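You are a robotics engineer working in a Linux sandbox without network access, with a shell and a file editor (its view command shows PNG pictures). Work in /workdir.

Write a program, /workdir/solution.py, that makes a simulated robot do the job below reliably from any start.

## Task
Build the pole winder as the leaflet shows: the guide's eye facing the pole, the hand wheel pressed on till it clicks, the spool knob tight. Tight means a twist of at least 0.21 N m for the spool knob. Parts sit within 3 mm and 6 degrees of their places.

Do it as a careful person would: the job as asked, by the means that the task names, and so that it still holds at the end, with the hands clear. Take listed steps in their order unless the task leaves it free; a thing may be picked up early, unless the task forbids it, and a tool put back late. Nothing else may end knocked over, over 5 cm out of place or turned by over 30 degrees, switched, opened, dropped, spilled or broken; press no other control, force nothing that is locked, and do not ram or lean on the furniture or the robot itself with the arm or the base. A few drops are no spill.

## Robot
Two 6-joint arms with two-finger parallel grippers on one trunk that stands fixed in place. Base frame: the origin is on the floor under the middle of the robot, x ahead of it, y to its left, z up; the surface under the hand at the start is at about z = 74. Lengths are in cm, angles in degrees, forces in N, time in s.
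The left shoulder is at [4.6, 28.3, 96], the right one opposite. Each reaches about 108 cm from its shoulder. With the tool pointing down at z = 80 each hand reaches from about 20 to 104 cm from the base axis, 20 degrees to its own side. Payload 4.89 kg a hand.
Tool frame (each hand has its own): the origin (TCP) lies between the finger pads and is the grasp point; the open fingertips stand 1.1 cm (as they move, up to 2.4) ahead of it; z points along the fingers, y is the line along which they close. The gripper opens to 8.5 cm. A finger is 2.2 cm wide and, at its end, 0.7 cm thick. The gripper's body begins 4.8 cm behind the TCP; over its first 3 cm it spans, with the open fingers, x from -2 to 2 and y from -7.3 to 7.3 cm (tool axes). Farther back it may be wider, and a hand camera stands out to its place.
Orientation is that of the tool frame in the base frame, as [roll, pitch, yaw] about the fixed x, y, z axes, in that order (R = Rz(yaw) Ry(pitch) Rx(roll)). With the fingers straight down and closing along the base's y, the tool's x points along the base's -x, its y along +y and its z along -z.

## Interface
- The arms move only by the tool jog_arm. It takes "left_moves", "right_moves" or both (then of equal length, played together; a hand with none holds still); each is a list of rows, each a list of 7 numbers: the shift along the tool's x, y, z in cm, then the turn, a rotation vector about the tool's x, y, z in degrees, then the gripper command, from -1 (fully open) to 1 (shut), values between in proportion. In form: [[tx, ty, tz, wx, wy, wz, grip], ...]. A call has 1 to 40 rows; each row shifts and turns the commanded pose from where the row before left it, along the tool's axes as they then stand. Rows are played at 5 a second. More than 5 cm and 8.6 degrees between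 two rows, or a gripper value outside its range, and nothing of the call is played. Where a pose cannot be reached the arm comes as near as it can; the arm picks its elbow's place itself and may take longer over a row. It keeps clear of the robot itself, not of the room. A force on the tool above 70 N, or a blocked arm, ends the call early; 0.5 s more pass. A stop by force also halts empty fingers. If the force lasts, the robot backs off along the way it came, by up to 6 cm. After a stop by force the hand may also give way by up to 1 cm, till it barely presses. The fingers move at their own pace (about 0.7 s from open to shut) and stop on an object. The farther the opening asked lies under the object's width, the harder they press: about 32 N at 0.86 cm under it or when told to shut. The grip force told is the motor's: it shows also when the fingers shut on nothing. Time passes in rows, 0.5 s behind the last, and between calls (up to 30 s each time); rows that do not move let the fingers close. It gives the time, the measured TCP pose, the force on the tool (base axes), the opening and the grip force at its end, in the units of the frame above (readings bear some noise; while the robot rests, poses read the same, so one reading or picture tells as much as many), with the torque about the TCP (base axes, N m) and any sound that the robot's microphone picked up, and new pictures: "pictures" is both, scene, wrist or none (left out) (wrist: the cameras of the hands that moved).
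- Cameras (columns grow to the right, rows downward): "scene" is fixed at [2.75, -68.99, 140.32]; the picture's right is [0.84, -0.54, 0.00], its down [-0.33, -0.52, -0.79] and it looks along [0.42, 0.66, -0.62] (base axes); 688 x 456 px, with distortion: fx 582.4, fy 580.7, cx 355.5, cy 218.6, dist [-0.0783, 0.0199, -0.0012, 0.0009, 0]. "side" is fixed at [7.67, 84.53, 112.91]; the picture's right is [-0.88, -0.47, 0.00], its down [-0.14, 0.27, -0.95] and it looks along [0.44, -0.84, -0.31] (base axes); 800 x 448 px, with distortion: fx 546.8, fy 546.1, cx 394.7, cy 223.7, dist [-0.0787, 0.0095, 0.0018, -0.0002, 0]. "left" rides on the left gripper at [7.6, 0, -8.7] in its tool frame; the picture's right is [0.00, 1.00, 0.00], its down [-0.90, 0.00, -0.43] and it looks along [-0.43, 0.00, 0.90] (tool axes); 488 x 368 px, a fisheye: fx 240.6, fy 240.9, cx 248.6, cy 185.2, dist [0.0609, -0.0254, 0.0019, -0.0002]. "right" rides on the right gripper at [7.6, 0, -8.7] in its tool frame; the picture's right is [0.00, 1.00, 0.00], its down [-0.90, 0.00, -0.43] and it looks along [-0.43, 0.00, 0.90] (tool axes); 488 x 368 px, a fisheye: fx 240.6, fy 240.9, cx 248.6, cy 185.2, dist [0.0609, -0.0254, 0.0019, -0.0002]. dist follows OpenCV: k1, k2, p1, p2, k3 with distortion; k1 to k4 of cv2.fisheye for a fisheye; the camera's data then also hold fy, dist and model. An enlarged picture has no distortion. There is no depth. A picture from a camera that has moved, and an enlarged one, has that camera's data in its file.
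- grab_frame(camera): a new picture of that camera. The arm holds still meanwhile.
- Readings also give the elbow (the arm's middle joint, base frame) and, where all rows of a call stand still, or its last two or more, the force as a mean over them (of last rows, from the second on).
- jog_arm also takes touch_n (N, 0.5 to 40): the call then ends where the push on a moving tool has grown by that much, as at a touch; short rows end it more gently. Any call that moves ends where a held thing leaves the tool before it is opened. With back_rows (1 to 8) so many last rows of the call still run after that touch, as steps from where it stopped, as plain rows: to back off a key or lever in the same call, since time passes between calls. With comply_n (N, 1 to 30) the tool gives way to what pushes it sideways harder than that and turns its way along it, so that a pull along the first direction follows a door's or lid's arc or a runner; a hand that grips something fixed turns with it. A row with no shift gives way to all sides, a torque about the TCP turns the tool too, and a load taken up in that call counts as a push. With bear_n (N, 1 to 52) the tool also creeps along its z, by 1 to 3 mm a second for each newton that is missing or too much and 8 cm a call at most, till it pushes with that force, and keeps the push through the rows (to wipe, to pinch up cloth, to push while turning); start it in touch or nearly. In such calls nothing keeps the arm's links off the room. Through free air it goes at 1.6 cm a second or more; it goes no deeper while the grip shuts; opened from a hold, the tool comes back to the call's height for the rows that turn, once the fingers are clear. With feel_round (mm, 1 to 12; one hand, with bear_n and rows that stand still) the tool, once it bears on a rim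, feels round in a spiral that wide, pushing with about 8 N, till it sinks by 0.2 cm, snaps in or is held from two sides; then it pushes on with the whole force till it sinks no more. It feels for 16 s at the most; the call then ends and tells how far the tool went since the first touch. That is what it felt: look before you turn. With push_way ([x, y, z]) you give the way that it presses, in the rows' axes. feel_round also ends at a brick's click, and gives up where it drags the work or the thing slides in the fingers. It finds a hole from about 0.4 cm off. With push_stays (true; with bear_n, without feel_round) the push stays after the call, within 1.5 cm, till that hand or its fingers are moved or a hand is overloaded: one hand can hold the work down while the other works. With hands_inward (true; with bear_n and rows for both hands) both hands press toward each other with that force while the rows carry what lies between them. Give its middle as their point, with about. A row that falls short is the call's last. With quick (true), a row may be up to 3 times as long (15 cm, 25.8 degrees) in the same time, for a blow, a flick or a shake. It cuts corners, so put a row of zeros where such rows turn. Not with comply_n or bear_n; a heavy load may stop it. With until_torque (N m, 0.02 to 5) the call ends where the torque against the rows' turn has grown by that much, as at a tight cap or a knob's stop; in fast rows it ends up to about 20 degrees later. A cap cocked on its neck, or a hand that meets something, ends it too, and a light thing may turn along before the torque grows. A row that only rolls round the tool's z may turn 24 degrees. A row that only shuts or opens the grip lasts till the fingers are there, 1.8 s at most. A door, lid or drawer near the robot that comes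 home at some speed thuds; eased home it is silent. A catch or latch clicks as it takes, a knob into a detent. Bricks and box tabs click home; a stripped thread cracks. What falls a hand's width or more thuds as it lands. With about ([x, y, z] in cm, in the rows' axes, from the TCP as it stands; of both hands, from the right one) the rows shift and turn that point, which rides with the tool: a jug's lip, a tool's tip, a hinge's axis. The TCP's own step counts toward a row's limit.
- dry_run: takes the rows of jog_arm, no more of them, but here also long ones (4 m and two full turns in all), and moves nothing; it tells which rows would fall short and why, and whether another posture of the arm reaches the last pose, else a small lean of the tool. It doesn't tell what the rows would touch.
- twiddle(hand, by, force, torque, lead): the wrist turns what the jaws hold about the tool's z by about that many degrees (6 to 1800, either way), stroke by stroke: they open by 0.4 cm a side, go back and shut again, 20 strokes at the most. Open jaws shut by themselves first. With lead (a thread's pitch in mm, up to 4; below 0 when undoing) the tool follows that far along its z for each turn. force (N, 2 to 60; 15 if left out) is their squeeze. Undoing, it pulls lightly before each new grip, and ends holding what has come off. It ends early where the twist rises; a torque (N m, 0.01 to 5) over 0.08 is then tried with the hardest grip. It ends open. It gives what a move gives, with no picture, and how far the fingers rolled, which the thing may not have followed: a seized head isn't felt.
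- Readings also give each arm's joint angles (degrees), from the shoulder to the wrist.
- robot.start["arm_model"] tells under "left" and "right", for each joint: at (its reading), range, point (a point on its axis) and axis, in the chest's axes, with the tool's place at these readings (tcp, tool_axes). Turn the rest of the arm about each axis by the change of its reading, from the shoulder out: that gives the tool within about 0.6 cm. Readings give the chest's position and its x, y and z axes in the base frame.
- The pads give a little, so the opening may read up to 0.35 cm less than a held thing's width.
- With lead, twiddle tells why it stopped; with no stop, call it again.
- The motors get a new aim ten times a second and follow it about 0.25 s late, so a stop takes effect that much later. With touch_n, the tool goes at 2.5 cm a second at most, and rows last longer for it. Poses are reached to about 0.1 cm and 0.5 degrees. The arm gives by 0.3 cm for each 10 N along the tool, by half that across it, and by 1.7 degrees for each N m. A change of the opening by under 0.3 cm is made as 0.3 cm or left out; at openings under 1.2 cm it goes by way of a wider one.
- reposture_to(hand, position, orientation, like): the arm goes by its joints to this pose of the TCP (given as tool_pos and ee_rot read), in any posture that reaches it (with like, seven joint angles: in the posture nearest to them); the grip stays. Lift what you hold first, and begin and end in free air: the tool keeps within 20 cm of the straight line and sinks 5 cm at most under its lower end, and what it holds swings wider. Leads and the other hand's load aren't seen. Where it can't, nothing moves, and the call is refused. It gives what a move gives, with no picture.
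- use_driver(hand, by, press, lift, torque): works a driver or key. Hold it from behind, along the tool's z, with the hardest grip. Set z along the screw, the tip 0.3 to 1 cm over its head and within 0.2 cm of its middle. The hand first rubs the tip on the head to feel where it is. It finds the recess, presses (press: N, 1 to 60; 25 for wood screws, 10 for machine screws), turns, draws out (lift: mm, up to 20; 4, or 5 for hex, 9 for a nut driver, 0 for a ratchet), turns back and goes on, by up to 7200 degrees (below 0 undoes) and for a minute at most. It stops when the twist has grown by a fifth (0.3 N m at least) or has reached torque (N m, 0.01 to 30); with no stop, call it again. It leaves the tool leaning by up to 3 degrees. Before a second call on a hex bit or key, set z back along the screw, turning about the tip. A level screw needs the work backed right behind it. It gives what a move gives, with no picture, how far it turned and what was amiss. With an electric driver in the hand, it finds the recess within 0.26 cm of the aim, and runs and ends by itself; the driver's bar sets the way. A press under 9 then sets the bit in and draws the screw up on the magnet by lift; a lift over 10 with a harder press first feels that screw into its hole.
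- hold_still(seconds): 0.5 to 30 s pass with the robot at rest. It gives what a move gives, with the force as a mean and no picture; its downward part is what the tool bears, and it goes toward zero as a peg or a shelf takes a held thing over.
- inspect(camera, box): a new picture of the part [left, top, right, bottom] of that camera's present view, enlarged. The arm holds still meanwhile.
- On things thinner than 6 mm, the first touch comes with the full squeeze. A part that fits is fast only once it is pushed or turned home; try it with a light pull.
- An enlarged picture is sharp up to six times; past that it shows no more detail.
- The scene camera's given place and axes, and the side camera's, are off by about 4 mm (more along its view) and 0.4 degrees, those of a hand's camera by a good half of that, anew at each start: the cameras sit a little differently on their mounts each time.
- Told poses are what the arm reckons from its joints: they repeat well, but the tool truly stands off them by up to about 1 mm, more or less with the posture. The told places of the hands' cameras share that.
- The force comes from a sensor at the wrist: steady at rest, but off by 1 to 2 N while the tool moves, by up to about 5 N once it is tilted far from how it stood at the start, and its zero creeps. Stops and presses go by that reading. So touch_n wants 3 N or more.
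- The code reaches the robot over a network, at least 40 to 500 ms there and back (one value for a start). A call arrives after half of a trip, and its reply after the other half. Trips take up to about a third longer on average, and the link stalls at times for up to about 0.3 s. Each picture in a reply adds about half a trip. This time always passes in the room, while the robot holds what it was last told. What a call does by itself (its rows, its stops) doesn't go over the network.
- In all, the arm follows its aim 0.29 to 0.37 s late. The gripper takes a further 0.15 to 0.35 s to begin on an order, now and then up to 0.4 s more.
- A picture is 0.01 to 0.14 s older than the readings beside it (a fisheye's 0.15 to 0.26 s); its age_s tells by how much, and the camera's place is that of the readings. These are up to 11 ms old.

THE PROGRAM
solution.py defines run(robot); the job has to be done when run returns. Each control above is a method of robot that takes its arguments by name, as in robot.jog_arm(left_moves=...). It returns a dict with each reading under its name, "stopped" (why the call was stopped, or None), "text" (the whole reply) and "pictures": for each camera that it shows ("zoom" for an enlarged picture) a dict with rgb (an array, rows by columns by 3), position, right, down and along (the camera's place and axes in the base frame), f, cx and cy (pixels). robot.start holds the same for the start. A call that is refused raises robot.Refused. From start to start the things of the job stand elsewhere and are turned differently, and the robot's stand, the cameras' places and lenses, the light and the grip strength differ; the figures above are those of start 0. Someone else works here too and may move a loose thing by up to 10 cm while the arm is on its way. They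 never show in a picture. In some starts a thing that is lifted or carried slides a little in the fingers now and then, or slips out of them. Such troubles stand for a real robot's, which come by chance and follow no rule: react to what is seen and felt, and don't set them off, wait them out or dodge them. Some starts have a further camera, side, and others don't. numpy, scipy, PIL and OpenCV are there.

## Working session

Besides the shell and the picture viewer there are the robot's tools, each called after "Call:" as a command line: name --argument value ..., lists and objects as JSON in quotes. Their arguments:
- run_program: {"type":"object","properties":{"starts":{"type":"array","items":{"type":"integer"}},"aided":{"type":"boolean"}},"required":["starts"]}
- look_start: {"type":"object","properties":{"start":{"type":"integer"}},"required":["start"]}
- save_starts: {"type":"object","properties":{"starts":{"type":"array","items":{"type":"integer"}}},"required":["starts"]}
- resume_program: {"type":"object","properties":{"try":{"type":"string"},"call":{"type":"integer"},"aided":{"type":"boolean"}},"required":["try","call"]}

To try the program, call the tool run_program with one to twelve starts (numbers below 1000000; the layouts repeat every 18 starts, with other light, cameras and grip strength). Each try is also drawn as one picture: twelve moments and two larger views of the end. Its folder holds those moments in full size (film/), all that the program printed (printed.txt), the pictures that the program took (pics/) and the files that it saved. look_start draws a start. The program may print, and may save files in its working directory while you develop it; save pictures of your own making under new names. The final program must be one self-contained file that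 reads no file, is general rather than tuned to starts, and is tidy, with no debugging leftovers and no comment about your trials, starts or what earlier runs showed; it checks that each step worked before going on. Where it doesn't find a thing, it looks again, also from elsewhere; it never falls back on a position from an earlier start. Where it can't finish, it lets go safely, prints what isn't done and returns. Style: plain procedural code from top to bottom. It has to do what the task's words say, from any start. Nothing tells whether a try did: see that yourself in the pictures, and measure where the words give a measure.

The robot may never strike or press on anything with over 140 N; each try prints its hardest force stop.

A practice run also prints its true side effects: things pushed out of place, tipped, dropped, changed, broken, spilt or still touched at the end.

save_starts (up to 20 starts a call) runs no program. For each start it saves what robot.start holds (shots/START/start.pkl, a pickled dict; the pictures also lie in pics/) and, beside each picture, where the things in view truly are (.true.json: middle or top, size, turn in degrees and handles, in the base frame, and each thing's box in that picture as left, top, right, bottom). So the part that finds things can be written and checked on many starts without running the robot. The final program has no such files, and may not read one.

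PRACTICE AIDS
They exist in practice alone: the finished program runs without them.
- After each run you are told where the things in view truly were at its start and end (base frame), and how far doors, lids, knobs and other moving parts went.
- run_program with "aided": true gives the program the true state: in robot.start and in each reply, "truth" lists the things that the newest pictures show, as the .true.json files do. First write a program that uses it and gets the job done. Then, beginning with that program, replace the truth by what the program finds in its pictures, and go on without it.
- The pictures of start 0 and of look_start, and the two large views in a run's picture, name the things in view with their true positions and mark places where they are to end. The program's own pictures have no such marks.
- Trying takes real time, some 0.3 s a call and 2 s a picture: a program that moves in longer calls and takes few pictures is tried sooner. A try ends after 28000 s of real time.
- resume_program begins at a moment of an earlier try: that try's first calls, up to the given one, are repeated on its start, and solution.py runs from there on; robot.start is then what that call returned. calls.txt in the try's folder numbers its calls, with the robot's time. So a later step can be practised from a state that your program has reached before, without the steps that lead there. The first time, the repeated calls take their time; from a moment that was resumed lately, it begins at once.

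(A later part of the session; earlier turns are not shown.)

```bash
cd /workdir && cat src/a_head.py src/b_shapes.py
```

```text
"""Builds the pole winder of the leaflet with two arms and their hand cameras.

Every part is known by its shape. Its pose (a 4x4 matrix in the base frame, cm) is found by fitting
the edges of that shape to pictures: where it lies, how it sits in the fingers and where it ended up.
"""
from itertools import islice, product

import cv2
import numpy as np
from scipy.spatial.transform import Rotation

HANDS = ("left", "right")
X, Y, Z = np.eye(3)


# ---------------------------------------------------------------- poses

def pose(xyz=(0, 0, 0), turn=(0, 0, 0)):
    """The pose with this origin and this rotation vector (degrees)."""
    T = np.eye(4)
    T[:3, :3] = cv2.Rodrigues(np.radians(np.asarray(turn, float)))[0]
    T[:3, 3] = xyz
    return T


def inverse(T):
    back = np.eye(4)
    back[:3, :3] = T[:3, :3].T
    back[:3, 3] = -T[:3, 3] @ T[:3, :3]
    return back


def apply(T, points):
    return np.asarray(points, float) @ T[:3, :3].T + T[:3, 3]


def shifted(T, by):
    """The pose moved along the base axes."""
    return pose(by) @ T


def turn_of(T):
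    return Rotation.from_matrix(T[:3, :3]).as_rotvec(degrees=True)


def unit(v):
    return np.asarray(v, float) / max(np.linalg.norm(v), 1e-9)


def angle(a, b):
    return np.degrees(np.arccos(np.clip(unit(a) @ unit(b), -1, 1)))


def gap(A, B):
    """Distance and angle between two poses."""
    return np.linalg.norm(A[:3, 3] - B[:3, 3]), np.linalg.norm(turn_of(inverse(A) @ B))


# ---------------------------------------------------------------- the shapes of the parts
# A solid is a row: middle (3), half sizes (3), 1 for a rod along z or 0 for a box, colour.
# An edge point is a row: place (3), direction (3). A part's origin is the middle of its foot.

WALNUT, BEECH, WHITE, RED, STEEL, BLACK, GREEN, BLUE, BRASS, SLATE = range(10)

# For each colour, the ranges of log(red / green), log(blue / green) and log(brightness).
COLOURS = np.array([
    [(0.15, 0.45), (-0.38, -0.08), (3.4, 5.05)], [(0.12, 0.42), (-0.60, -0.18), (3.8, 5.6)],
    [(-0.03, 0.16), (-0.22, 0.02), (4.50, 5.7)], [(0.50, 1.50), (-0.30, 0.15), (3.0, 5.6)],
    [(-0.07, 0.17), (-0.20, 0.07), (3.50, 5.7)], [(-0.07, 0.15), (-0.14, 0.10), (2.3, 4.7)],
    [(-0.90, -0.3), (-0.70, -0.20), (3.0, 5.4)], [(-0.70, -0.05), (0.22, 1.00), (3.0, 5.4)],
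    [(0.10, 0.60), (-1.80, -0.52), (3.00, 5.6)], [(-0.10, 0.10), (-0.12, 0.10), (4.1, 5.3)]])


def box(colour, x, y, z):
    """A box; each side is a range, or a half size about zero."""
    spans = [(-side, side) if np.isscalar(side) else side for side in (x, y, z)]
    return [*np.mean(spans, axis=1), *np.ptp(spans, axis=1) / 2, 0, colour]


def rod(colour, radius, z, x=0, y=0):
    return [x, y, np.mean(z), radius, radius, np.ptp(z) / 2, 1, colour]


def line(a, b):
    a, b = np.array(a, float), np.array(b, float)
    length = np.linalg.norm(b - a)
    count = int(min(length / 0.27, 4 * length ** 0.5 + 2)) + 1
    share = (np.arange(count)[:, None] + 0.5) / count
    return np.hstack([a + share * (b - a), np.tile(unit(b - a), (count, 1))])


def ring(radius, z, x=0, y=0):
    a = np.linspace(0, 2 * np.pi, 4 * int(2.5 + 4 * radius), endpoint=False)
    return np.column_stack([x + radius * np.cos(a), y + radius * np.sin(a), z + 0 * a, -np.sin(a), np.cos(a), 0 * a])


def frame(x, y, z, half_x, half_y, corner=0.0):
    """A level rectangle, with its rounded corners left out."""
    along_x = [line((x - half_x + corner, y + s * half_y, z), (x + half_x - corner, y + s * half_y, z)) for s in SIDES]
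    along_y = [line((x + s * half_x, y - half_y + corner, z), (x + s * half_x, y + half_y - corner, z)) for s in SIDES]
    return np.vstack(along_x + along_y)


def distance(points, solids):
    """How far each point is from the nearest solid; below zero inside one."""
    off = points[:, None] - solids[:, :3]
    out = np.abs(off) - solids[:, 3:6]
    is_rod = solids[:, 6] > 0
    out[:, is_rod, 0] = np.linalg.norm(off[:, is_rod, :2], axis=2) - solids[is_rod, 3]
    out[:, is_rod, 1] = -1e3
    return (np.linalg.norm(np.maximum(out, 0), axis=2) + np.minimum(out.max(2), 0)).min(1)


def creases(solids):
    """The edge points of the solids taken as one body."""
    edges = []
    for *middle, hx, hy, hz, is_rod, _ in solids:
        if is_rod:
            rims = np.vstack([ring(hx, middle[2] + s * hz, *middle[:2]) for s in SIDES])
            edges.append(np.hstack([rims, np.cross(rims[:, 3:], Z)]))
            continue
        for k in range(3):
            u, v, w = np.roll(np.diag([hx, hy, hz]), k, axis=0)
            four = np.vstack([line(middle + i * v + j * w - u, middle + i * v + j * w + u) for i, j in CORNERS])
            edges.append(np.hstack([four, np.tile(unit(v), (len(four), 1))]))
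    edges = np.vstack(edges)
    first, second = edges[:, 6:], np.cross(edges[:, 3:6], edges[:, 6:])
    filled = sum(distance(edges[:, :3] + 0.03 * (i * first + j * second), solids) < 0 for i, j in CORNERS)
    edges = edges[filled % 2 == 1, :6]
    return edges[np.unique(np.round(edges[:, :3] / 0.2 + 0.13), axis=0, return_index=True)[1]]


def skin(solids):
    """Points spread over the solids' faces, each with its colour."""
    spots = []
    for *middle, hx, hy, hz, is_rod, colour in solids:
        half = np.array([hx, hy, hz])
        if is_rod:
            local = [ring(hx, z)[::3, :3] for z in np.linspace(-hz, hz, int(hz) + 3)[1:-1]]
            local += [ring(0.65 * hx, s * hz)[::3, :3] for s in SIDES]
        else:
            ticks = [np.linspace(-h, h, int(2 * h ** 0.5) + 3)[1:-1] for h in half]
            local = [np.stack(np.meshgrid(*ticks[:k], [s * half[k]], *ticks[k + 1:]), -1).reshape(-1, 3)
                     for k in range(3) for s in SIDES]
        points = np.vstack(local) + middle
        spots.append(np.column_stack([points, np.full(len(points), colour)]))
    spots = np.vstack(spots)
    return spots[distance(spots[:, :3], solids) > -0.01]


def shape_of(solids, marks=(), edges=None, wire=None, spin=180, usual=((0, 0, 0),), fallen=()):
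    """marks: further edges; wire: the middle line and radius of a bent wire; spin: the turn about z that leaves
    the shape as it was (0: any); usual, fallen: the turns in which it may rest."""
    solids = np.array(solids, float)
    low, high = (solids[:, :3] - solids[:, 3:6]).min(0), (solids[:, :3] + solids[:, 3:6]).max(0)
    return dict(solids=solids, edges=np.vstack([creases(solids) if edges is None else edges, *marks]),
                wire=wire, skin=skin(solids), middle=(low + high) / 2, size=high - low, spin=spin,
                usual=usual, fallen=fallen)


SIDES = (-1, 1)
CORNERS = [(i, j) for i in SIDES for j in SIDES]
FLAT, LEANING, ON_BACK, ON_SIDE, OVER = (0, 0, 0), (30, 0, 0), (0, 90, 0), (90, 0, 0), (180, 0, 0)

BOARD_THICK, LEAFLET_LEAN = 0.9, 63

# In the base's frame the pole runs along x, with the hand wheel toward +x.
BASE_TOP, SOCKET_FLOOR, POST_TOP = 2.5, 0.78, 9.9
POLE_LINE, UPRIGHT_AT = 3.6, 11.5
GUIDE_AT, POST_AT = (5.5, -4.6), (-5.5, -4.6)
NOTCH, PRONG_TOP, SHAFT_SEAT, COLLAR, SHAFT_END = 7.55, 9.83, 1.5, 13.6, 15.0

SHAPES = {
    "base": shape_of(
        [box(WALNUT, 14.5, 8, (0, BASE_TOP)), rod(STEEL, 0.39, (BASE_TOP, POST_TOP - 0.1), *POST_AT),
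         *[box(WALNUT, 3.95, (POLE_LINE + s * 2.92, POLE_LINE + s * 3.46), (BASE_TOP, 3.18)) for s in SIDES],
         *[box(WALNUT, (s * 8.62, s * 9.14), (POLE_LINE - 2, POLE_LINE + 2), (BASE_TOP, 3.18)) for s in SIDES]],
        [*[frame(s * UPRIGHT_AT, POLE_LINE, BASE_TOP, 1.29, 2.99) for s in SIDES],
         frame(*GUIDE_AT, BASE_TOP, 0.97, 0.97), ring(0.3, POST_TOP, *POST_AT)], spin=360),
    "upright": shape_of(
        [box(BEECH, 1.1, 2.8, (0, NOTCH)), *[box(BEECH, 1.1, (s * 1.27, s * 2.8), (NOTCH, PRONG_TOP)) for s in SIDES],
         *[rod(STEEL, 0.3, (PRONG_TOP, 10.67), 0, s * 2.05) for s in SIDES]],
        [ring(0.2, 10.77, 0, s * 2.05) for s in SIDES], fallen=(ON_BACK, ON_SIDE)),
    "pan": shape_of(
        [box(STEEL, 8.5, 2.8, (0, 0.1)), *[box(STEEL, 8.5, (s * 2.7, s * 2.8), (0, 2)) for s in SIDES],
         *[box(STEEL, (s * 8.4, s * 8.5), 2.8, (0, 2)) for s in SIDES]],
        edges=np.vstack([frame(0, 0, 2, 8.5, 2.8, 0.6), frame(0, 0, 0, 8.5, 2.8, 0.6)])),
    "bearing": shape_of(
        [box(WHITE, 1.47, 1.2, (0, 0.95)), *[box(WHITE, 1.16, (s * 0.54, s * 1.2), (0.95, 1.93)) for s in SIDES],
         *[box(WHITE, 1.16, (s * 0.75, s * 1.2), (1.93, 2.18)) for s in SIDES],
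         *[box(WHITE, (i * 1.16, i * 1.47), (j * 0.76, j * 1.69), (0, 2.18)) for i, j in CORNERS]],
        fallen=(ON_BACK, ON_SIDE, OVER)),
    "pole": shape_of(
        [rod(WHITE, 2.5, (-8.58, 8.58)), rod(STEEL, 2.38, (-9.76, 9.76)), rod(STEEL, 0.48, (9.76, SHAFT_END)),
         rod(STEEL, 0.48, (-13.48, -9.76)), rod(STEEL, 0.89, (13.22, COLLAR))], spin=0, usual=(ON_BACK,)),
    "collar": shape_of([rod(STEEL, 0.89, (13.22, COLLAR)), rod(STEEL, 0.48, (COLLAR, SHAFT_END))]),
    "keeper": shape_of(
        [box(RED, 1.1, 2.8, (0, 1.4))], [ring(0.46, z, 0, s * 2.05) for s in SIDES for z in (0, 1.4)],
        fallen=(ON_BACK, ON_SIDE)),
    "wheel": shape_of(
        [rod(BLACK, 2.78, (1.66, 2.7)), rod(BLACK, 1.22, (0, 1.66))], [ring(2.61, 2.88)],
        spin=0, fallen=(ON_BACK, OVER, (45, 0, 0), (160, 0, 0))),
    "pad": shape_of(
        [rod(GREEN, 2, (0, 0.97))], [ring(0.5, z) for z in (0, 0.97)],
        spin=0, usual=(FLAT, LEANING), fallen=(ON_BACK,)),
    "spool": shape_of(
        [rod(BEECH, 2.2, (0, 0.45)), rod(BLUE, 1.97, (0.45, 5.03)), rod(BEECH, 2.2, (5.03, 5.47))],
        [ring(0.57, z) for z in (0, 5.47)], spin=0, fallen=(ON_BACK,)),
    "knob": shape_of(
        [rod(BRASS, 1.57, (0.6, 1.7)), rod(BRASS, 0.9, (0, 0.6))], [ring(0.53, z) for z in (0, 1.7)],
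        spin=0, usual=(FLAT, LEANING), fallen=(ON_BACK, OVER, (150, 0, 0))),
    "guide": shape_of(
        [box(BEECH, 0.8, 0.8, (0, 6.95))],
        wire=(ring(0.7, 0)[:, [0, 2, 1, 3, 5, 4]] + [0, 0, 7.83, 0, 0, 0], 0.2), fallen=(ON_BACK, ON_SIDE)),
    "board": shape_of([box(SLATE, 43, 15, (-BOARD_THICK, 0))], edges=frame(0, 0, 0, 42.95, 14.95)),
    "leaflet": shape_of([box(WHITE, 21, 14.85, (-0.3, 0))], edges=frame(0, 0, 0, 21, 14.85)),
    "rest": shape_of(
        [box(BEECH, 7.5, 3.2, (0, 0.4)),
         *[box(BEECH, (i * 5.7, i * 6.8), (j * 1.5, j * 2.8), (0.4, 1.7)) for i, j in CORNERS]]),
}
```

```bash
cd /workdir && cat src/c_fit.py src/f_world.py
```

```text
# ---------------------------------------------------------------- fitting shapes to pictures

WIDE = (0.8, 0.6, 0.45, 0.3, 0.2, 0.15, 0.1)    # how far (cm) the rounds of a fit look for edges
COARSE = (0.4, 0.3, 0.25, 0.2, 0.15, 0.1)
FINE = (0.15, 0.1, 0.08, 0.06, 0.05, 0.05)
FAINT, CONVINCING, CLEAR, SURE = 0.2, 0.35, 0.5, 0.65       # grades of the quality of a match


def project(pic, points):
    """Pixels of base-frame points in an enlarged picture; points behind the camera land far off it."""
    v = apply(inverse(pic["T"]), points).reshape(-1, 3)
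    return v[:, :2] / np.maximum(v[:, 2:], 1e-3) * pic["f"] + [pic["cx"], pic["cy"]]


def rays(pic, pixels):
    return np.column_stack([(pixels - [pic["cx"], pic["cy"]]) / pic["f"], np.ones(len(pixels))]) @ pic["T"][:3, :3].T


def in_picture(pic, pixels, margin=3):
    rows, columns = pic["rgb"].shape[:2]
    return np.all((pixels > margin) & (pixels < [columns - 1 - margin, rows - 1 - margin]), axis=-1)


def sample(image, pixels):
    """The image's values at these pixels, which may have any shape."""
    flat = pixels.reshape(-1, 2).astype(np.float32)
    flat = np.vstack([flat, np.zeros((512 - len(flat) % 512, 2), np.float32)]).reshape(-1, 512, 2)
    values = cv2.remap(image, flat, None, cv2.INTER_LINEAR, borderMode=cv2.BORDER_REPLICATE)
    values = values.reshape(-1, *image.shape[2:])[:pixels.size // 2]
    return values.reshape(*pixels.shape[:-1], *image.shape[2:])


def slopes(pic):
    """Slopes of the three colours along the columns and the rows, in units of the picture's grain."""
    if "slopes" not in pic:
        level = cv2.GaussianBlur(np.log(pic["rgb"].astype(np.float32) + 30), (0, 0), 0.9)
        both = [cv2.Sobel(level, cv2.CV_32F, 1, 0) / 8, cv2.Sobel(level, cv2.CV_32F, 0, 1) / 8]
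        grain = max(float(np.median(np.linalg.norm(both[0], axis=2))), 0.004)
        pic["slopes"] = [slope / grain for slope in both]
    return pic["slopes"]


def hidden(points, eye, solids):
    """Which of the points the solids hide from the eye (all in one frame)."""
    start = points[:, None] - solids[:, :3]
    way = (eye - points)[:, None] + 1e-9
    half = solids[:, 3:6] - 0.015
    low, high = (-half - start) / way, (half - start) / way
    enter, leave = np.minimum(low, high).max(2), np.maximum(low, high).min(2)
    a = (way[..., :2] ** 2).sum(2)
    b = (start[..., :2] * way[..., :2]).sum(2)
    spread = b * b - a * ((start[..., :2] ** 2).sum(2) - half[:, 0] ** 2)
    root = np.sqrt(np.maximum(spread, 0))
    is_rod = solids[:, 6] > 0
    enter = np.where(is_rod, np.maximum(enter, (-b - root) / a), enter)
    leave = np.where(is_rod, np.minimum(leave, (-b + root) / a), leave)
    return ((leave > np.maximum(enter, 0)) & (enter < 1)).any(1)


def unblocked(pic, points, others):
    """Which base-frame points are in the picture and not behind one of the others (solids, pose) or a finger."""
    free = in_picture(pic, project(pic, points))
    for solids, T in [*others, *pic.get("fingers", [])]:
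        if free.any():
            back = inverse(T)
            free[free] = ~hidden(apply(back, points[free]), apply(back, pic["T"][:3, 3]), solids)
    return free


def outline(shape, eye):
    """The shape's edge points, and the flanks of its rods and wires, that an eye at this place (own frame) sees."""
    edges = [shape["edges"]]
    for x, y, z, radius, _, half, is_rod, _ in shape["solids"]:
        away = np.hypot(eye[0] - x, eye[1] - y)
        if is_rod and away > 1.5 * radius and half > 0.25:
            for side in SIDES:
                a = np.arctan2(eye[1] - y, eye[0] - x) + side * np.arccos(radius / away)
                foot = np.array([x + radius * np.cos(a), y + radius * np.sin(a), z])
                edges.append(line(foot - half * Z, foot + half * Z))
    if shape["wire"]:
        middle, radius = shape["wire"]
        aside = np.cross(middle[:, 3:], middle[:, :3] - eye)
        aside *= radius / np.linalg.norm(aside, axis=1, keepdims=True)
        edges += [middle + side * np.hstack([aside, 0 * aside]) for side in SIDES]
    edges = np.vstack(edges)
    edges = edges[~hidden(edges[:, :3], eye, shape["solids"])]
    sight = edges[:, :3] - eye
    return edges[np.abs((sight * edges[:, 3:]).sum(1)) < 0.96 * np.linalg.norm(sight, axis=1)]


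def seen_edges(shape, T, pic, others=()):
    """The shape's edge points (own frame) that this picture should show, and their directions."""
    edges = outline(shape, apply(inverse(T), pic["T"][:3, 3]))
    edges = edges[unblocked(pic, apply(T, edges[:, :3]), others)]
    return edges[:, :3], edges[:, 3:]


def edge_pixels(pic, points, directions, T):
    """Where edge points fall in the picture, and the unit vectors along the edges there."""
    at = project(pic, apply(T, points))
    along = project(pic, apply(T, points + 0.01 * directions)) - at
    return at, along / np.maximum(np.linalg.norm(along, axis=1, keepdims=True), 1e-9)


def match_edges(shape, T, pic, reach, others=()):
    """For each visible edge point, the picture's nearest clear edge within about reach (cm) of it."""
    if not in_picture(pic, project(pic, apply(T, shape["edges"][:, :3]))).any():
        return None
    points, directions = seen_edges(shape, T, pic, others)
    if len(points) < 5:
        return None
    at, along = edge_pixels(pic, points, directions, T)
    across = along[:, ::-1] * [-1, 1]
    scale = pic["f"] / np.linalg.norm(apply(T, points).mean(0) - pic["T"][:3, 3])
    width = max(reach * scale, 1.3)
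    steps = np.arange(-np.ceil(2 * width) - 1, np.ceil(2 * width) + 2)
    run = np.array([-1, 0, 1]) * np.clip(0.06 * scale, 0.7, 3)
    grid = at[:, None, None] + steps[:, None, None] * across[:, None, None] + run[:, None] * along[:, None, None]
    gx, gy = (sample(slope, grid).mean(2) for slope in slopes(pic))
    strength, askew = (np.linalg.norm(gx * v[:, :1, None] + gy * v[:, 1:, None], axis=2) for v in (across, along))
    before, here, after = strength[:, :-2], strength[:, 1:-1], strength[:, 2:]
    clear = np.where((here >= before) & (here > after), np.maximum(here - 1.2 - 2 * askew[:, 1:-1], 0), 0)
    offset = steps[1:-1] + 0.5 * (after - before) / np.maximum(2 * here - before - after, 1e-6)
    merit = clear / (clear + 4) * np.exp(-0.5 * np.minimum((offset / width) ** 2, 50))
    best = np.arange(len(points)), merit.argmax(1)
    offset = np.where(clear[best] > 0, offset[best], 0)
    return dict(pic=pic, points=points, across=across, goal=at + offset[:, None] * across, scale=scale, width=width,
                weight=clear[best] / (clear[best] + 3) / (1 + (1.5 * offset / width) ** 2),
                hit=np.minimum(clear[best] / 1.5, 1) * np.exp(-0.5 * (offset / width) ** 2))


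def misfit(match, T):
    """The weighted distances between the shape's edge points and their matches."""
    pixels = project(match["pic"], apply(T, match["points"]))
    miss = ((pixels - match["goal"]) * match["across"]).sum(1) / match["width"]
    return 2 * np.sqrt(match["weight"]) * miss


def least_squares(residual, x, rounds=3):
    """Gauss-Newton steps with slopes by differences."""
    for _ in range(rounds):
        r = residual(x)
        J = np.column_stack([(residual(x + 1e-3 * e) - r) / 1e-3 for e in np.eye(len(x))])
        x = x - np.linalg.solve(J.T @ J + 1e-6 * np.eye(len(x)), J.T @ r)
    return x


def matches_in(pics, shape, T, reach, others=()):
    return [match for match in (match_edges(shape, T, pic, reach, others) for pic in pics) if match]


def fit(shape, T, pics, spread, reaches, others=(), pivot=None):
    """The pose near T that fits the pictures best.

    spread: how far it may well be off along (cm) and about (degrees) the axes of pivot, which by default are the
    base axes at the shape's middle. reaches: how far each round looks for edges.
    """
    pivot = pose(apply(T, shape["middle"])) if pivot is None else pivot
    local = inverse(pivot) @ T
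    spread = np.asarray(spread, float)
    change = np.zeros(6)

    def moved(x):
        return pivot @ pose(x[:3] * spread[:3], x[3:] * spread[3:]) @ local

    for reach in reaches:
        matches = matches_in(pics, shape, moved(change), reach, others)
        change = least_squares(lambda x: np.concatenate([x] + [misfit(m, moved(x)) for m in matches]), change, 1)
    return moved(change)


def colour_share(shape, T, pics, others=()):
    """How well the pictures show the shape's colours where its faces should be (0 to 1)."""
    shares = [[]]
    for pic in pics:
        spots = shape["skin"][in_picture(pic, project(pic, apply(T, shape["skin"][:, :3])))]
        spots = spots[~hidden(spots[:, :3], apply(inverse(T), pic["T"][:3, 3]), shape["solids"])]
        spots = spots[unblocked(pic, apply(T, spots[:, :3]), others)]
        if len(spots):
            if "soft" not in pic:
                pic["soft"] = np.log(cv2.GaussianBlur(pic["rgb"].astype(np.float32), (0, 0), 1.0) + 10)
            red, green, blue = sample(pic["soft"], project(pic, apply(T, spots[:, :3]))).T
            seen = np.column_stack([red - green, blue - green, (red + green + blue) / 3])
            low, high = COLOURS[spots[:, 3].astype(int)].transpose(2, 0, 1)
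            shares.append(np.exp(-(((seen - np.clip(seen, low, high)) / [0.06, 0.06, 0.2]) ** 2).sum(1)))
    shares = np.concatenate(shares)
    return shares.mean() if len(shares) else 0.0


def quality(shape, T, pics, others=(), reach=0.08):
    """How well the pictures bear out this pose, by edges and colours (0 to 1)."""
    hits = np.concatenate([[]] + [m["hit"] for m in matches_in(pics, shape, T, reach, others)])
    return hits.sum() / (len(hits) + 6) * min(1.0, 0.15 + 1.1 * colour_share(shape, T, pics, others))


def likeliest(shape, poses, pics, others, count):
    """So many of the poses: those that, roughly, match the pictures best."""
    return sorted(poses, key=lambda T: -quality(shape, T, pics, others, 0.25))[:count]


def best_fit(shape, starts, pics, spread, others, pivot=None):
    """The best of the fits from these starts, and its quality; the first start is preferred among equals."""
    fits = [fit(shape, T, pics, spread, COARSE + FINE, others, pivot) for T in starts]
    matches = [quality(shape, T, pics, others) for T in fits]
    k = np.argmax(matches + 0.03 * np.eye(len(fits))[0])
    return fits[k], matches[k]


# ---------------------------------------------------------------- searching pictures for a shape

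BINS = 12


def edge_rays(pic):
    """Rays through the picture's edge pixels, rays a little way along each edge, and the edges' strengths."""
    if "edges" not in pic:
        gx, gy = slopes(pic)
        strongest = (gx ** 2 + gy ** 2).argmax(2)[..., None]
        gx, gy = (np.take_along_axis(g, strongest, 2)[..., 0] for g in (gx, gy))
        thin = cv2.Canny(*((50 * g).clip(-3e4, 3e4).astype(np.int16) for g in (gx, gy)), 80, 160, L2gradient=True)
        rows, columns = np.nonzero(thin)
        along = np.column_stack([-gy[rows, columns], gx[rows, columns]])
        strength = np.linalg.norm(along, axis=1)
        pic["edges"] = np.column_stack([columns, rows]), along / strength[:, None], strength / (strength + 2)
    pixels, along, strength = pic["edges"]
    return rays(pic, pixels), rays(pic, pixels + along), strength


def edge_map(pics, height, corner, cells, cell):
    """The pictures' edges as they would lie on a level plane: a grid for each direction of edge."""
    grids = np.zeros((BINS, *cells), np.uint8)
    for pic in pics:
        first, second, strength = edge_rays(pic)
        eye = pic["T"][:3, 3]
        a, b = (eye[:2] + ray[:, :2] * (height - eye[2]) / np.minimum(ray[:, 2:], -1e-3) for ray in (first, second))
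        at = np.round((a - corner) / cell).astype(int)
        way = np.round(np.arctan2(*(b - a).T[::-1]) * BINS / np.pi).astype(int) % BINS
        inside = np.all((at >= 0) & (at < cells), axis=1)
        np.maximum.at(grids, (way[inside], *at[inside].T), (200 * strength[inside]).astype(np.uint8))
    grids = np.maximum(grids, np.maximum(np.roll(grids, 1, 0), np.roll(grids, -1, 0)) // 4 * 3)
    return np.array([np.maximum(grid, cv2.dilate(grid, np.ones((3, 3), np.uint8)) // 4 * 3) for grid in grids])


def resting(shape, turn, floor):
    """The shape turned so, with its middle over the origin and its lowest point on the floor."""
    T = pose(turn=turn)
    middle = apply(T, shape["middle"])
    return shifted(T, (-middle[0], -middle[1], floor - apply(T, shape["edges"][:, :3])[:, 2].min()))


def scan(shape, lying, pics, middle, radius):
    """Likely poses within radius of middle, the best first, among all turns and shifts of lying on its level."""
    edges = outline(shape, apply(inverse(lying), (0, 0, 1e3)))
    edges = edges[::1 + len(edges) // 130]
    points, ways = apply(lying, edges[:, :3]), edges[:, 3:] @ lying[:3, :3].T
    extent = np.linalg.norm(points[:, :2], axis=1).max()
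    cell = max(extent / 45, 0.12, np.max(radius) / 250)
    margin = int(extent / cell) + 2
    size = (2 * np.ones(2) * radius / cell).astype(int) + 1
    corner = np.asarray(middle[:2]) - radius
    levels = np.round(points[:, 2] / (3 * cell)) * 3 * cell
    maps = {z: edge_map(pics, z, corner - margin * cell, size + 2 * margin, cell) for z in set(levels)}
    span = shape["spin"] if abs(lying[2, 2]) > 0.99 else 360
    yaws = np.linspace(0, span, int(span / min(12, 110 * cell / extent)) + 1, endpoint=False)
    best, best_yaw, clutter = np.zeros(size, np.uint16), np.zeros(size), np.zeros(size, np.float32)
    for yaw in yaws:
        turn = pose(turn=yaw * Z)
        at = np.round(apply(turn, points)[:, :2] / cell).astype(int) + margin
        bins = np.round(np.arctan2(*apply(turn, ways).T[1::-1]) * BINS / np.pi).astype(int) % BINS
        total = np.zeros(size, np.uint16)
        for z, way, (i, j) in zip(levels, bins, at):
            total += maps[z][way, i:i + size[0], j:j + size[1]]
        best_yaw[total > best] = yaw
        best = np.maximum(best, total)
        clutter += total
    merit = best - 0.5 * cv2.blur(clutter / len(yaws), (int(3 / cell),) * 2)
    apart = 2 * int(max(0.5, extent / 8) / cell) + 1
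    peaks = np.argwhere((best == cv2.dilate(best, np.ones((apart, apart), np.uint8))) & (best > 40 * len(points)))
    for peak in peaks[np.argsort(-merit[tuple(peaks.T)])]:
        yield pose((*(corner + peak * cell), 0), best_yaw[tuple(peak)] * Z) @ lying


# ---------------------------------------------------------------- what is known of the table

PARTS = ("upright 1", "upright 2", "pan", "bearing 1", "bearing 2", "pole", "keeper 1", "keeper 2",
         "wheel", "pad", "spool", "knob", "guide")      # in the order of the leaflet
TO_FASTEN = ("wheel", "knob")

things = {}     # name -> pose, of everything that has been found and is not in a hand
fitted = []     # the names of the parts that are home
fastened = []   # the names of the parts that have clicked or come tight
held = {}       # hand -> the "name" of what it holds, its "width" and its "seat", which is its pose in the tool frame
last_seen = {}  # name -> where a part was when it got out of sight
mount = {}      # hand -> how its camera truly stands off the told place
level = {"board": 74 + BOARD_THICK}

STANDING = (1, 1, 0.01, 0.05, 0.05, 10)
ROLLING = (1, 1, 0.2, 0.3, 0.3, 10)
ANY_WAY = (1, 1, 0.5, 10, 10, 10)
LEANING_ON = (1, 1, 1, 20, 20, 20)
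RESTING = (1, 1, 0.01, 3, 3, 10)

# Changes of pose that leave much of a thing's outline as it was.
LOOKALIKES = {"base": [pose(y * Y, yaw * Z) for y in (0, 2 * POLE_LINE) for yaw in (0, 180)],
              "pole": [pose(turn=FLAT), pose(turn=OVER)]}


def kind_of(name):
    return name.split()[0]


def shape_named(name):
    return SHAPES[kind_of(name)]


def middle_of(name):
    return apply(things[name], shape_named(name)["middle"])


def others_than(*names):
    return [(shape_named(name)["solids"], T) for name, T in things.items() if name not in (*names, "board")]


def overlaps(shape, T, others):
    """Whether the shape at this pose would be inside one of the others."""
    inner = apply(T, 0.8 * shape["skin"][:, :3] + 0.2 * shape["middle"])
    return any((distance(apply(inverse(P), inner), solids) < 0.05).mean() > 0.15 for solids, P in others)


def is_over(name, T, point, margin=0.0):
    """Whether a point is over the base or the board, which lies at T."""
    return np.all(np.abs((point - T[:3, 3]) @ T[:3, :2]) < SHAPES[name]["size"][:2] / 2 + margin)


def around(point, radius):
    """Points of a level ring about the point."""
    return point + radius * ring(0.2, 0)[:, :3] / 0.2


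def floor_at(point):
    if is_over("base", things["base"], point):
        return level["board"] + BASE_TOP
    return level["board"] - (0 if is_over("board", things["board"], point) else BOARD_THICK)


def coverage(shape, T, pics):
    """The share of the shape that lies in the free view of the pictures."""
    return np.any([unblocked(pic, apply(T, shape["edges"][:, :3]), ()) for pic in pics], axis=0).mean()


def lyings(kind, fallen):
    """The poses, but for shifts and turns on the level, in which a kind of thing may lie, with their spreads."""
    shape, board, table = SHAPES[kind], level["board"], level["board"] - BOARD_THICK
    if kind == "pole":
        return [(resting(shape, ON_BACK, board + up), ROLLING) for up in ((0.45, -0.2) if fallen else (0.45,))]
    if kind == "leaflet":
        return [(resting(shape, LEAFLET_LEAN * X, table), (1, 1, 0.1, 1, 1, 5))]
    if fallen:
        floors = (board, table, board + BASE_TOP)
        return [(resting(shape, turn, floor), ANY_WAY) for turn in shape["usual"] + shape["fallen"] for floor in floors]
    return [(resting(shape, turn, board), STANDING) if turn == FLAT else (resting(shape, turn, table), ANY_WAY)
            for turn in shape["usual"]]


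def afloat(name, T):
    """By how much a part at this pose would float over the table, the board and the base; below zero if sunk."""
    points = apply(T, shape_named(name)["edges"][:, :3])
    clear = [distance(apply(inverse(things[under]), points), SHAPES[under]["solids"]) for under in ("board", "base")]
    return np.min([*clear, points[:, 2] - level["board"] + BOARD_THICK])


def settled(name, T, pics):
    """The pose fitted anew at the height at which the part would rest, if it is not far off that."""
    for _ in range(2):
        if name != "pole" and 0.08 < abs(afloat(name, T)) < 0.6:
            T = fit(shape_named(name), shifted(T, -afloat(name, T) * Z), pics, RESTING, COARSE, others_than(name))
    return T


def may_lie(name, T, fallen):
    """Whether a thing may be found so. As laid out, all is on the board, and askew only on the board's edge;
    a fallen part rests on something before the leaflet."""
    if "board" not in things:
        return name == "base" or is_over("board", T, middle_of("base"), -4)
    if name == "leaflet":
        return angle(T[:3, 1] * [1, 1, 0], things["board"][:3, 1]) < 30
    board, points = things["board"], apply(T, shape_named(name)["edges"][::5, :3])
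    middle = points.mean(0)
    if fallen:
        rests = name == "pole" or abs(points[:, 2].min() - floor_at(middle)) < 1.2
        x, y, _ = apply(inverse(board), middle)
        return rests and y < (21 if abs(x) < 32 else 35)
    is_level = np.abs(T[2, :3]).max() > 0.99
    return is_over("board", board, middle, 3) and (is_level or not is_over("board", board, middle, -2.5))


def belief(name, T, pics):
    """How well the pictures and the way it would rest bear out that a thing is at this pose."""
    shape = shape_named(name)
    match = quality(shape, T, pics, others_than(name)) * min(1.25 * coverage(shape, T, pics), 1)
    if name not in PARTS or name == "pole":
        return match
    is_unlikely, over = name not in last_seen and T[2, 2] < 0.5, afloat(name, T)
    return match - 0.1 * is_unlikely - 0.4 * np.clip(abs(over) - 0.2, 0, 0.3) - 0.3 * (over < -0.9)


def rough_poses(name, lying, pics, middle, radius, fallen):
    """Shifts and turns of lying at which the pictures show something of the thing's outline and colour."""
    shape, others = shape_named(name), others_than(name)
    rough = (T for T in scan(shape, lying, pics, middle, radius) if may_lie(name, T, fallen))
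    return (T for T in islice(rough, 100 if fallen else 300)
            if colour_share(shape, T, pics) > 0.3 and not overlaps(shape, T, others))


def leanings(kind, floors):
    """The poses, but for shifts and turns on the level, in which a fallen part may lean on something."""
    shape = SHAPES[kind]
    return [resting(shape, turn_of(pose(turn=tilt * X) @ pose(turn=swing * Z)), floor)
            for tilt, floor in product(np.arange(0, 181, 22.5), floors)
            for swing in np.linspace(0, shape["spin"], int(shape["spin"] * np.sin(np.radians(tilt)) / 22) + 1, False)]


def candidates(name, pics, middle, radius, fallen=False, guesses=()):
    """(belief, pose) of the places within radius of middle where the pictures may show this thing, the best first."""
    shape, others = shape_named(name), others_than(name)
    fits = [fit(shape, T, pics, ANY_WAY, COARSE, others) for T in guesses if fallen and name != "pole"]
    for lying, spread in lyings(kind_of(name), fallen) if pics else ():
        rough = islice(rough_poses(name, lying, pics, middle, radius, fallen), 50)
        fits += [fit(shape, T @ alike, pics, spread, COARSE, others)
                 for T in likeliest(shape, rough, pics, others, 3 if fallen else 5)
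                 for alike in LOOKALIKES.get(name, [np.eye(4)])]
    found = [(belief(name, T, pics), T) for T in fits]
    if pics and fallen and radius < 25 and name != "pole" and all(match < SURE for match, _ in found):
        floors = {level["board"], min(floor_at(point) for point in around(middle, radius))}
        rough = [T for lying in leanings(kind_of(name), floors)
                 for T in islice(rough_poses(name, lying, pics, middle, radius, fallen), 5)]
        fits = [fit(shape, T, pics, LEANING_ON, WIDE, others) for T in likeliest(shape, rough, pics, others, 40)]
        found += [(belief(name, T, pics), T) for T in fits]
    return sorted(found, key=lambda candidate: -candidate[0])


def note(name, T):
    """Notes a thing's pose; what is fitted to the base goes along with it."""
    if name == "base" and name in things:
        for part in fitted:
            things[part] = T @ inverse(things[name]) @ things[part]
    things[name] = T


def true_camera(pic):
    return truly(pic["hand"], pic["told"] @ inverse(CAMERA)) @ CAMERA @ mount[pic["hand"]]


def calibrate(pics):
    """Fits the base's pose, the cameras' mounts and the joints' skews to pictures of the base from several sides."""
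    shape, first = SHAPES["base"], things["base"]
    spread = np.array([1, 1, 0.15, 3] + ([0.3, 0.3, 0.4, 0.3, 0.3, 0.3] + [0.1] * 6) * 2)
    change = np.zeros(len(spread))

    def adopt(x):
        things["base"] = first @ pose(x[:3], x[3] * Z)
        for hand, own in zip(HANDS, x[4:].reshape(2, 12)):
            mount[hand], skew[hand] = pose(own[:3], own[3:6]), own[6:]
        for pic in pics:
            pic["T"] = true_camera(pic)

    def residual(x):
        adopt(x * spread)
        return np.concatenate([x] + [0.2 * misfit(match, things["base"]) for match in matches])

    matches, nearby = [], [shifted(first, by) for by in product((0, -0.4, 0.4), repeat=3)]
    for pic in pics:
        alone, _ = best_fit(shape, likeliest(shape, nearby, [pic], (), 3), [pic], (0.5,) * 6, ())
        matches += matches_in([pic], shape, alone, 0.1)
    for reach in (0.3, 0.2, 0.15, 0.1, 0.1, 0.08, 0.08, 0.08):
        change = least_squares(residual, change, 1)
        adopt(change * spread)
        matches = matches_in(pics, shape, things["base"], reach)
    level["board"] = things["base"][2, 3]
    return quality(shape, things["base"], pics)
```

```bash
cd /workdir && cat dev/hook.py && cat dev/lg.sh dev/sm.sh dev/build.py && cat dev/off.py
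```

```text
# ================= dev hook
import pickle as _pk, time as _time, os as _os, traceback as _tb
np.set_printoptions(precision=2,suppress=True,linewidth=200)
_D=dict(n=0,truth={},first={},depth=0,img=0)
_LOG=open('log.txt','w')
def log(*a):
    print('%3d %5.0f'%(_D['n'],reading.get('time',0)),*a,file=_LOG,flush=True)
_call=call
def call(control,**k):
    r=_call(control,**k);_D['n']+=1
    if r.get('truth'):_D['truth']=r['truth']
    if _D.get('sl') and _D['sl'][0] in held:
        h,g,w=_D['sl'];f=load(h);_D['tr'].append('%.2f:%.0f/%.0f'%((in_hand(h)-g)[:3,3]@w,f@w,np.linalg.norm(f-(f@w)*w)))
    if control!='inspect':
        h='left' if 'left_moves' in k or k.get('hand')=='left' else 'right'
        opt={a:b for a,b in k.items() if not a.endswith('_moves') and a not in('push_way','hand')}
        F=np.array(r[h+'_wrist_force'])
        extra=[x for x in r if not x.startswith(('left_','right_','chest','hardest press','stops so','stopped in')) and 'joints allow' not in x and x not in('time','stopped','text','pictures','truth')]
        st=(r['stopped'] or '').split('; the commanded')[0].replace('the force on the tool changed by as much as was asked','touch').replace('stopped in row ','').replace(' (%s hand)'%h,'')
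        if (st and not(st.endswith('touch') and k.get('touch_n')==8)) or extra or np.linalg.norm(F)>22 or 'bear_n' in k or control!='jog_arm':
            log('   .',h[0],control if control!='jog_arm' else '',*opt.values(),'F',F.round(0),'w',r[h+'_width'],st,{x[-24:]:r[x] for x in extra} or '')
    return r
def draw(tag,pics,items):
    for j,p in enumerate(pics):
        im=np.ascontiguousarray(p['rgb'][...,::-1]).copy()
        for (sh,T,oth),col in zip(items,[(0,255,0),(255,0,255),(0,255,255)]):
            pts,_=seen_edges(sh,T,p,oth)
            if len(pts):
                for u in project(p,apply(T,pts)):cv2.circle(im,(int(u[0]*8),int(u[1]*8)),7,col,-1,cv2.LINE_AA,3)
        _os.makedirs('dbg',exist_ok=True);cv2.imwrite('dbg/%03d_%s_%d.jpg'%(_D['n'],tag.replace(' ',''),j),im,[1,90])
def d6(A,B):
    D=inverse(A)@B;return np.r_[D[:3,3],turn_of(D)]
def lean(pics):return [{k:v for k,v in p.items() if k not in('slopes','soft','edges')} for p in pics]
def keep(tag,*x):
    _os.makedirs('dbg',exist_ok=True);_pk.dump((dict(things=dict(things),fitted=list(fitted),held={h:dict(v) for h,v in held.items()},mount=dict(mount),skew=dict(skew),level=dict(level),order=dict(order),last_seen=dict(last_seen),fastened=list(fastened),reading={k:v for k,v in reading.items() if k not in('pictures','truth')}),*x),open('dbg/%03d_%s.pkl'%(_D['n'],tag.replace(' ','')),'wb'))
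_picture=picture
def picture(hand,points):
    p=_picture(hand,points);_D['last']=p;return p
_candidates=candidates
def candidates(name,pics,middle,radius,fallen=False,guesses=()):
    t=_time.process_time();c=_candidates(name,pics,middle,radius,fallen,guesses)
    if c:
        m=apply(c[0][1],shape_named(name)['middle']);rival=[q for q,T in c if np.linalg.norm(apply(T,shape_named(name)['middle'])-m)>2]
        log('cand',name,'q %.2f/%.2f'%(c[0][0],rival[0] if rival else 0),m.round(1),'r',radius,'tilt %.0f'%angle(c[0][1][:3,2],Z),'fallen' if fallen else '','%.0fs'%(_time.process_time()-t))
    else:log('cand',name,'nothing')
    if not c or c[0][0]<CONVINCING or fallen:
        _D['img']+=1
        if _D['img']<16:keep('cand'+name,lean(pics),middle,radius,fallen)
    return c
_calibrate=calibrate
def calibrate(pics):
    q=_calibrate(pics);log('calibrate %.2f'%q,len(pics),level['board'].round(2),*[np.r_[d6(np.eye(4),mount[h]),skew[h]] for h in HANDS]);return q
_last_look=last_look
def last_look(hand,name):
    was=things[name];q=_last_look(hand,name);p=[_D['last']];sh=shape_named(name)
    log('  last_look q %.2f'%q,d6(was,things[name]));draw('look'+name,p,[(sh,things[name],others_than(name))]);return q
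_best_fit=best_fit
def best_fit(*a):
    T,q=_best_fit(*a);_D['q']=q;return T,q
_refit=refit
def refit(name,pics,spread,screens=(),starts=()):
    was=things[name];sh=shape_named(name);o=others_than(name)+list(screens)
    if not screens:keep('refit'+name,lean(pics))
    ok=_refit(name,pics,spread,screens,starts);d=d6(was,things[name])
    if not screens or _D['q']<.55 or abs(d[:3]).max()>.15 or abs(d[3:]).max()>.8:log('  refit',name,'' if ok else 'NO','q %.2f'%_D['q'],d)
    if not screens:draw('placed'+name,pics,[(sh,things[name],o)])
    return ok
_sight_held=sight_held
def sight_held(hand,pics,*a):
    was=held[hand]['seat'];name=held[hand]['name'];sh=shape_named(name)
    if not a:keep('sight'+name,hand,lean(pics))
    _sight_held(hand,pics,*a);D=held[hand]['seat']@inverse(was);support=place_of(name)['support']
    if a and held[hand]['seat'] is was:return
    log('  SLIP' if a else '  sight','q %.2f'%quality(sh,in_hand(hand),pics,others_than()),len(pics),'slip',np.r_[D[[0,1,2],3],turn_of(D)[1]],'w',opening(hand))
    draw('sight'+name,pics,[(sh,in_hand(hand),others_than()),(shape_named(support),things[support],others_than(support)+[(sh['solids'],in_hand(hand))])])
_slide_in=slide_in
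def slide_in(hand,goal,way,*a,**k):
    _D['sl']=(hand,goal,way);_D['tr']=[];ok=_slide_in(hand,goal,way,*a,**k);_D['sl']=None
    if len(_D['tr'])>3 or not ok:log('   trace',*_D['tr'][1:])
    log('  slide_in',ok,d6(goal,in_hand(hand)) if hand in held else '');return ok
_plan_carry=plan_carry
def plan_carry(name,*a,**k):
    t=_time.process_time();p=_plan_carry(name,*a,**k)
    if not p:keep("noplan"+name)
    log('PLAN',name,p and (p['hand'],'w',float(p['width']),'cost %.1f'%p['cost'],'tilt %.0f'%angle((things[name]@p['take']@p['grip'])[:3,2],-Z),'SPARE' if 'spare' in p else ''),'%.0fs'%(_time.process_time()-t));return p
_travel=travel
def travel(hand,goal):
    n=_D['n'];ok=_travel(hand,goal)
    if not ok:log('  travel failed' if n!=_D['n'] else '  no route',hand,goal[:3,3].round(0))
    return ok
_holds=holds
def holds(hand,width):
    ok=_holds(hand,width)
    if not ok:log('   NOT holding',opening(hand),reading[hand+'_gripper_force'])
    return ok
_close_on=close_on
def close_on(hand,grasp,width,*a,**k):
    ok=_close_on(hand,grasp,width,*a,**k)
    if not ok or not fitted:log('  close_on',ok,'w',opening(hand),reading[hand+'_gripper_force'])
    return ok
_tpe=tell_pole_ends
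def tell_pole_ends():
    was=things['pole'];global quality;_q=quality;qs=[]
    def quality(*a,**k):qs.append(_q(*a,**k));return qs[-1]
    _tpe();quality=_q;log('  pole ends',np.array(qs),'FLIPPED' if was[:3,2]@things['pole'][:3,2]<0 else '')
_search=search
def search(name,near):
    log('SEARCH',name,near.round(1));ok=_search(name,near)
    k=kind_of(name);tr=[(t['centre'],t['tilt']) for t in _D['truth'] if k in t['name']] if isinstance(_D['truth'],list) else ''
    log('  found' if ok else '  NOT found',middle_of(name).round(1) if ok else '','z axis',things[name][:3,2].round(2) if ok else '','true',*tr);return ok
_put_aside=put_aside
def put_aside(hand):
    log('PUT ASIDE');keep('aside',hand);return _put_aside(hand)
_steady=steady
def steady(hand,name):
    ok=_steady(hand,name)
    if not ok:log('STEADY failed');keep('steady',hand)
    return ok
_sor=slide_off_rail
def slide_off_rail(name):
    log('OFF RAIL');_sor(name)
_insert=insert
def insert(hand,place):
    n=held[hand]['name']
    if n in BIAS:
        log('BIAS',n);place=dict(place,pose=pose(BIAS.pop(n))@place['pose'])
    return _insert(hand,place)
_take=take
def take(name,plan,good):
    ok=_take(name,plan,good);h=plan['hand']
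    if 'rng' not in _D:
        _D['rng']=np.random.default_rng(int(abs(mount['left'][0,3])*1e7));_D['drop']=[n for n in PARTS if _D['rng'].random()<DROP];log('will drop',_D['drop']) if DROP else 0
    if ok and name in _D['drop']:
        _D['drop'].remove(name);r=_D['rng'];a=r.uniform(0,6.28);T=tool(h).copy();T[:3,:3]=pose(turn=r.uniform(5,25)*np.array([np.cos(a),np.sin(a),0]))[:3,:3]@T[:3,:3]
        move(h,[T]);set_opening(h,held[h]['width']+1);set_opening(h,0);log('DROPPED',name);return not has_lost(h)
    return ok
_fit_part=fit_part
def fit_part(name):
    if name in fitted:return True
    keep('step'+name)
    if name==STOP_AT:return False
    ok=_fit_part(name);log('DONE' if ok else 'FAILED',name,np.round(offset(name,place_of(name)),2) if name in things else '');return ok
_run=run
def run(robot):
    global build
    try:
        if RESUME:
            st=_pk.loads(__import__('base64').b64decode(RESUME));_D['n']=st['n']
            things.update(st['things']);fitted.extend(st['fitted']);held.update(st['held']);mount.update(st['mount']);skew.update(st.get('skew',{h:np.zeros(6) for h in HANDS}));level.update(st['level']);order.update(st['order']);last_seen.update(st.get('last_seen',{}));fastened.extend(st.get('fastened',[]))
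            link['robot']=robot;reading.update(st['reading']);call('hold_still',seconds=.5)
            robot.start.setdefault('pictures',{}).update(st['lens'])
            all(fit_part(n) for n in PARTS);finish()
        else:_run(robot)
        log('END',len(fitted))
    except Exception:
        log(_tb.format_exc());print(_tb.format_exc()[-600:])
#!/bin/bash
# odd lines of logs
for d in "$@"; do echo "== $d"; grep -vE "last_look q 0\.[6-9]|sight q 0\.[6-9].*slip \[ *-?0\.[01]?[0-9]? +-?0\.[01]?[0-9]? +-?0\.[01]?[0-9]? +-?[012]\.|slide_in True|  refit (base|pole|upr).* q 0\.[6-9]|  refit [a-z 12]+  q 0\.[6-9]|^ *[0-9]+ +[0-9]+ DONE|cand .* q 0\.[5-9].* r (52|\[50|40)|PLAN .*'', *\) |PLAN .*''\) |close_on True|twiddle.*strokes|snap|  pole ends|calibrate 0\.[6-9]" $d/log.txt | cut -c1-${W:-150} | ${F:-cat}; done
#!/bin/bash
for d in "$@"; do echo "== $d"; grep -E "will drop|DROPPED|SEARCH|found|FAILED|Error|PLAN.*None|SLIP|ASIDE|STEADY|slide_in False|END" $d/log.txt | cut -c1-${W:-170}; done
import sys,glob,pickle,base64,re
# usage: build.py final | dev [stop_at] [state.pkl]
src=''.join(open(f).read() for f in sorted(glob.glob('src/*.py')))
if sys.argv[1]=='final':open('solution.py','w').write(src);sys.exit()
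stop=sys.argv[2] if len(sys.argv)>2 else '';res=''
if len(sys.argv)>3:
    st=pickle.load(open(sys.argv[3],'rb'))[0];st['n']=int(sys.argv[3].split('/')[-1][:3])
    st['lens']={h:dict(p,rgb=p['rgb']*0) for h,p in pickle.load(open('shots/0/start.pkl','rb'))['pictures'].items() if h in('left','right')}
    import numpy as np
    for p in st['lens'].values():p['rgb']=np.zeros((368,488,0),np.uint8)
    res=base64.b64encode(pickle.dumps(st)).decode();print('resume at call',st['n'])
open('solution.py','w').write(src+f'\nSTOP_AT={stop!r}\nBIAS={__import__("os").environ.get("BIAS","dict()")}\nRESUME={res!r}\nDROP={float(__import__("os").environ.get("DROP",0))}\n'+open('dev/hook.py').read())
import glob,pickle,time,sys
exec(''.join(open(f).read() for f in sorted(glob.glob('/workdir/src/*.py'))))
skew.update({h:np.zeros(6) for h in HANDS})
np.set_printoptions(precision=2,suppress=True,linewidth=200)
def restore(f):
    st,*x=pickle.load(open(f,'rb'))
    things.clear();things.update(st['things']);fitted[:]=st['fitted'];held.clear();held.update(st['held']);mount.update(st['mount']);skew.update(st.get('skew',{h:np.zeros(6) for h in HANDS}));level.update(st['level']);order.update(st['order']);reading.update(st['reading']);last_seen.clear();last_seen.update(st.get('last_seen',{}));fastened[:]=st.get('fastened',[]);return x
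def d6(A,B):
    D=inverse(A)@B;return np.r_[D[:3,3],turn_of(D)]
def overlay(p,items):
    im=np.ascontiguousarray(p['rgb'][...,::-1]).copy()
    for (sh,T,oth),col in zip(items,[(0,255,0),(255,0,255),(0,255,255)]*9):
        pts,_=seen_edges(sh,T,p,oth)
        if len(pts):
            for u in project(p,apply(T,pts)):cv2.circle(im,(int(u[0]*8),int(u[1]*8)),7,col,-1,cv2.LINE_AA,3)
    return im
def show(ims,cols=4,size=380):
    ims=[cv2.resize(i,(size,size),interpolation=cv2.INTER_AREA) for i in ims];ims+=[ims[0]*0]*(-len(ims)%cols)
    cv2.imwrite('/tmp/m.png',np.vstack([np.hstack(ims[k:k+cols]) for k in range(0,len(ims),cols)]))
```

```bash
cd /workdir && ls runs/028_start156/dbg | head -80; grep -n -i "pan" runs/028_start156/log.txt | cut -c1-200 | head -40
```

```text
047_stepupright1.pkl
050_lookupright1_0.jpg
061_sightupright1.pkl
061_sightupright1_0.jpg
061_sightupright1_1.jpg
069_placedupright1_0.jpg
069_placedupright1_1.jpg
069_placedupright1_2.jpg
069_refitupright1.pkl
069_stepupright2.pkl
073_lookupright2_0.jpg
084_sightupright2.pkl
084_sightupright2_0.jpg
084_sightupright2_1.jpg
092_placedupright2_0.jpg
092_placedupright2_1.jpg
092_placedupright2_2.jpg
092_refitupright2.pkl
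092_steppan.pkl
096_lookpan_0.jpg
107_sightpan.pkl
107_sightpan_0.jpg
107_sightpan_1.jpg
120_placedpan_0.jpg
120_placedpan_1.jpg
120_placedpan_2.jpg
120_refitpan.pkl
127_placedpan_0.jpg
127_placedpan_1.jpg
127_placedpan_2.jpg
127_refitpan.pkl
127_stepbearing1.pkl
130_lookbearing1_0.jpg
141_sightbearing1.pkl
141_sightbearing1_0.jpg
141_sightbearing1_1.jpg
148_placedbearing1_0.jpg
148_placedbearing1_1.jpg
148_placedbearing1_2.jpg
148_refitbearing1.pkl
148_stepbearing2.pkl
152_lookbearing2_0.jpg
163_sightbearing2.pkl
163_sightbearing2_0.jpg
163_sightbearing2_1.jpg
170_placedbearing2_0.jpg
170_placedbearing2_1.jpg
170_placedbearing2_2.jpg
170_refitbearing2.pkl
170_steppole.pkl
178_lookpole_0.jpg
189_sightpole.pkl
189_sightpole_0.jpg
189_sightpole_1.jpg
197_placedpole_0.jpg
197_placedpole_1.jpg
197_placedpole_2.jpg
197_refitpole.pkl
197_stepkeeper1.pkl
201_lookkeeper1_0.jpg
212_sightkeeper1.pkl
212_sightkeeper1_0.jpg
212_sightkeeper1_1.jpg
223_placedkeeper1_0.jpg
223_placedkeeper1_1.jpg
223_placedkeeper1_2.jpg
223_refitkeeper1.pkl
223_stepkeeper2.pkl
227_lookkeeper2_0.jpg
238_sightkeeper2.pkl
238_sightkeeper2_0.jpg
238_sightkeeper2_1.jpg
246_placedkeeper2_0.jpg
246_placedkeeper2_1.jpg
246_placedkeeper2_2.jpg
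246_refitkeeper2.pkl
246_stepwheel.pkl
250_lookwheel_0.jpg
261_sightwheel.pkl
261_sightwheel_0.jpg
12: 47   136 cand pan q 0.64/0.31 [66.4  2.4 75.9] r 52 tilt 0  7s
31: 94   321 PLAN pan ('left', 'w', 5.6, 'cost 1.3', 'tilt 0', '') 2s
34:107   352 BIAS pan
37:120   374   refit pan  q 0.90 [ 0.06  0.01  0.34 -0.32 -2.97  0.21]
38:127   393   refit pan  q 0.82 [ 0.13 -0.08  0.07 -0.26 -0.81  0.08]
39:127   393 DONE pan [0.07 0.15 0.85]
```

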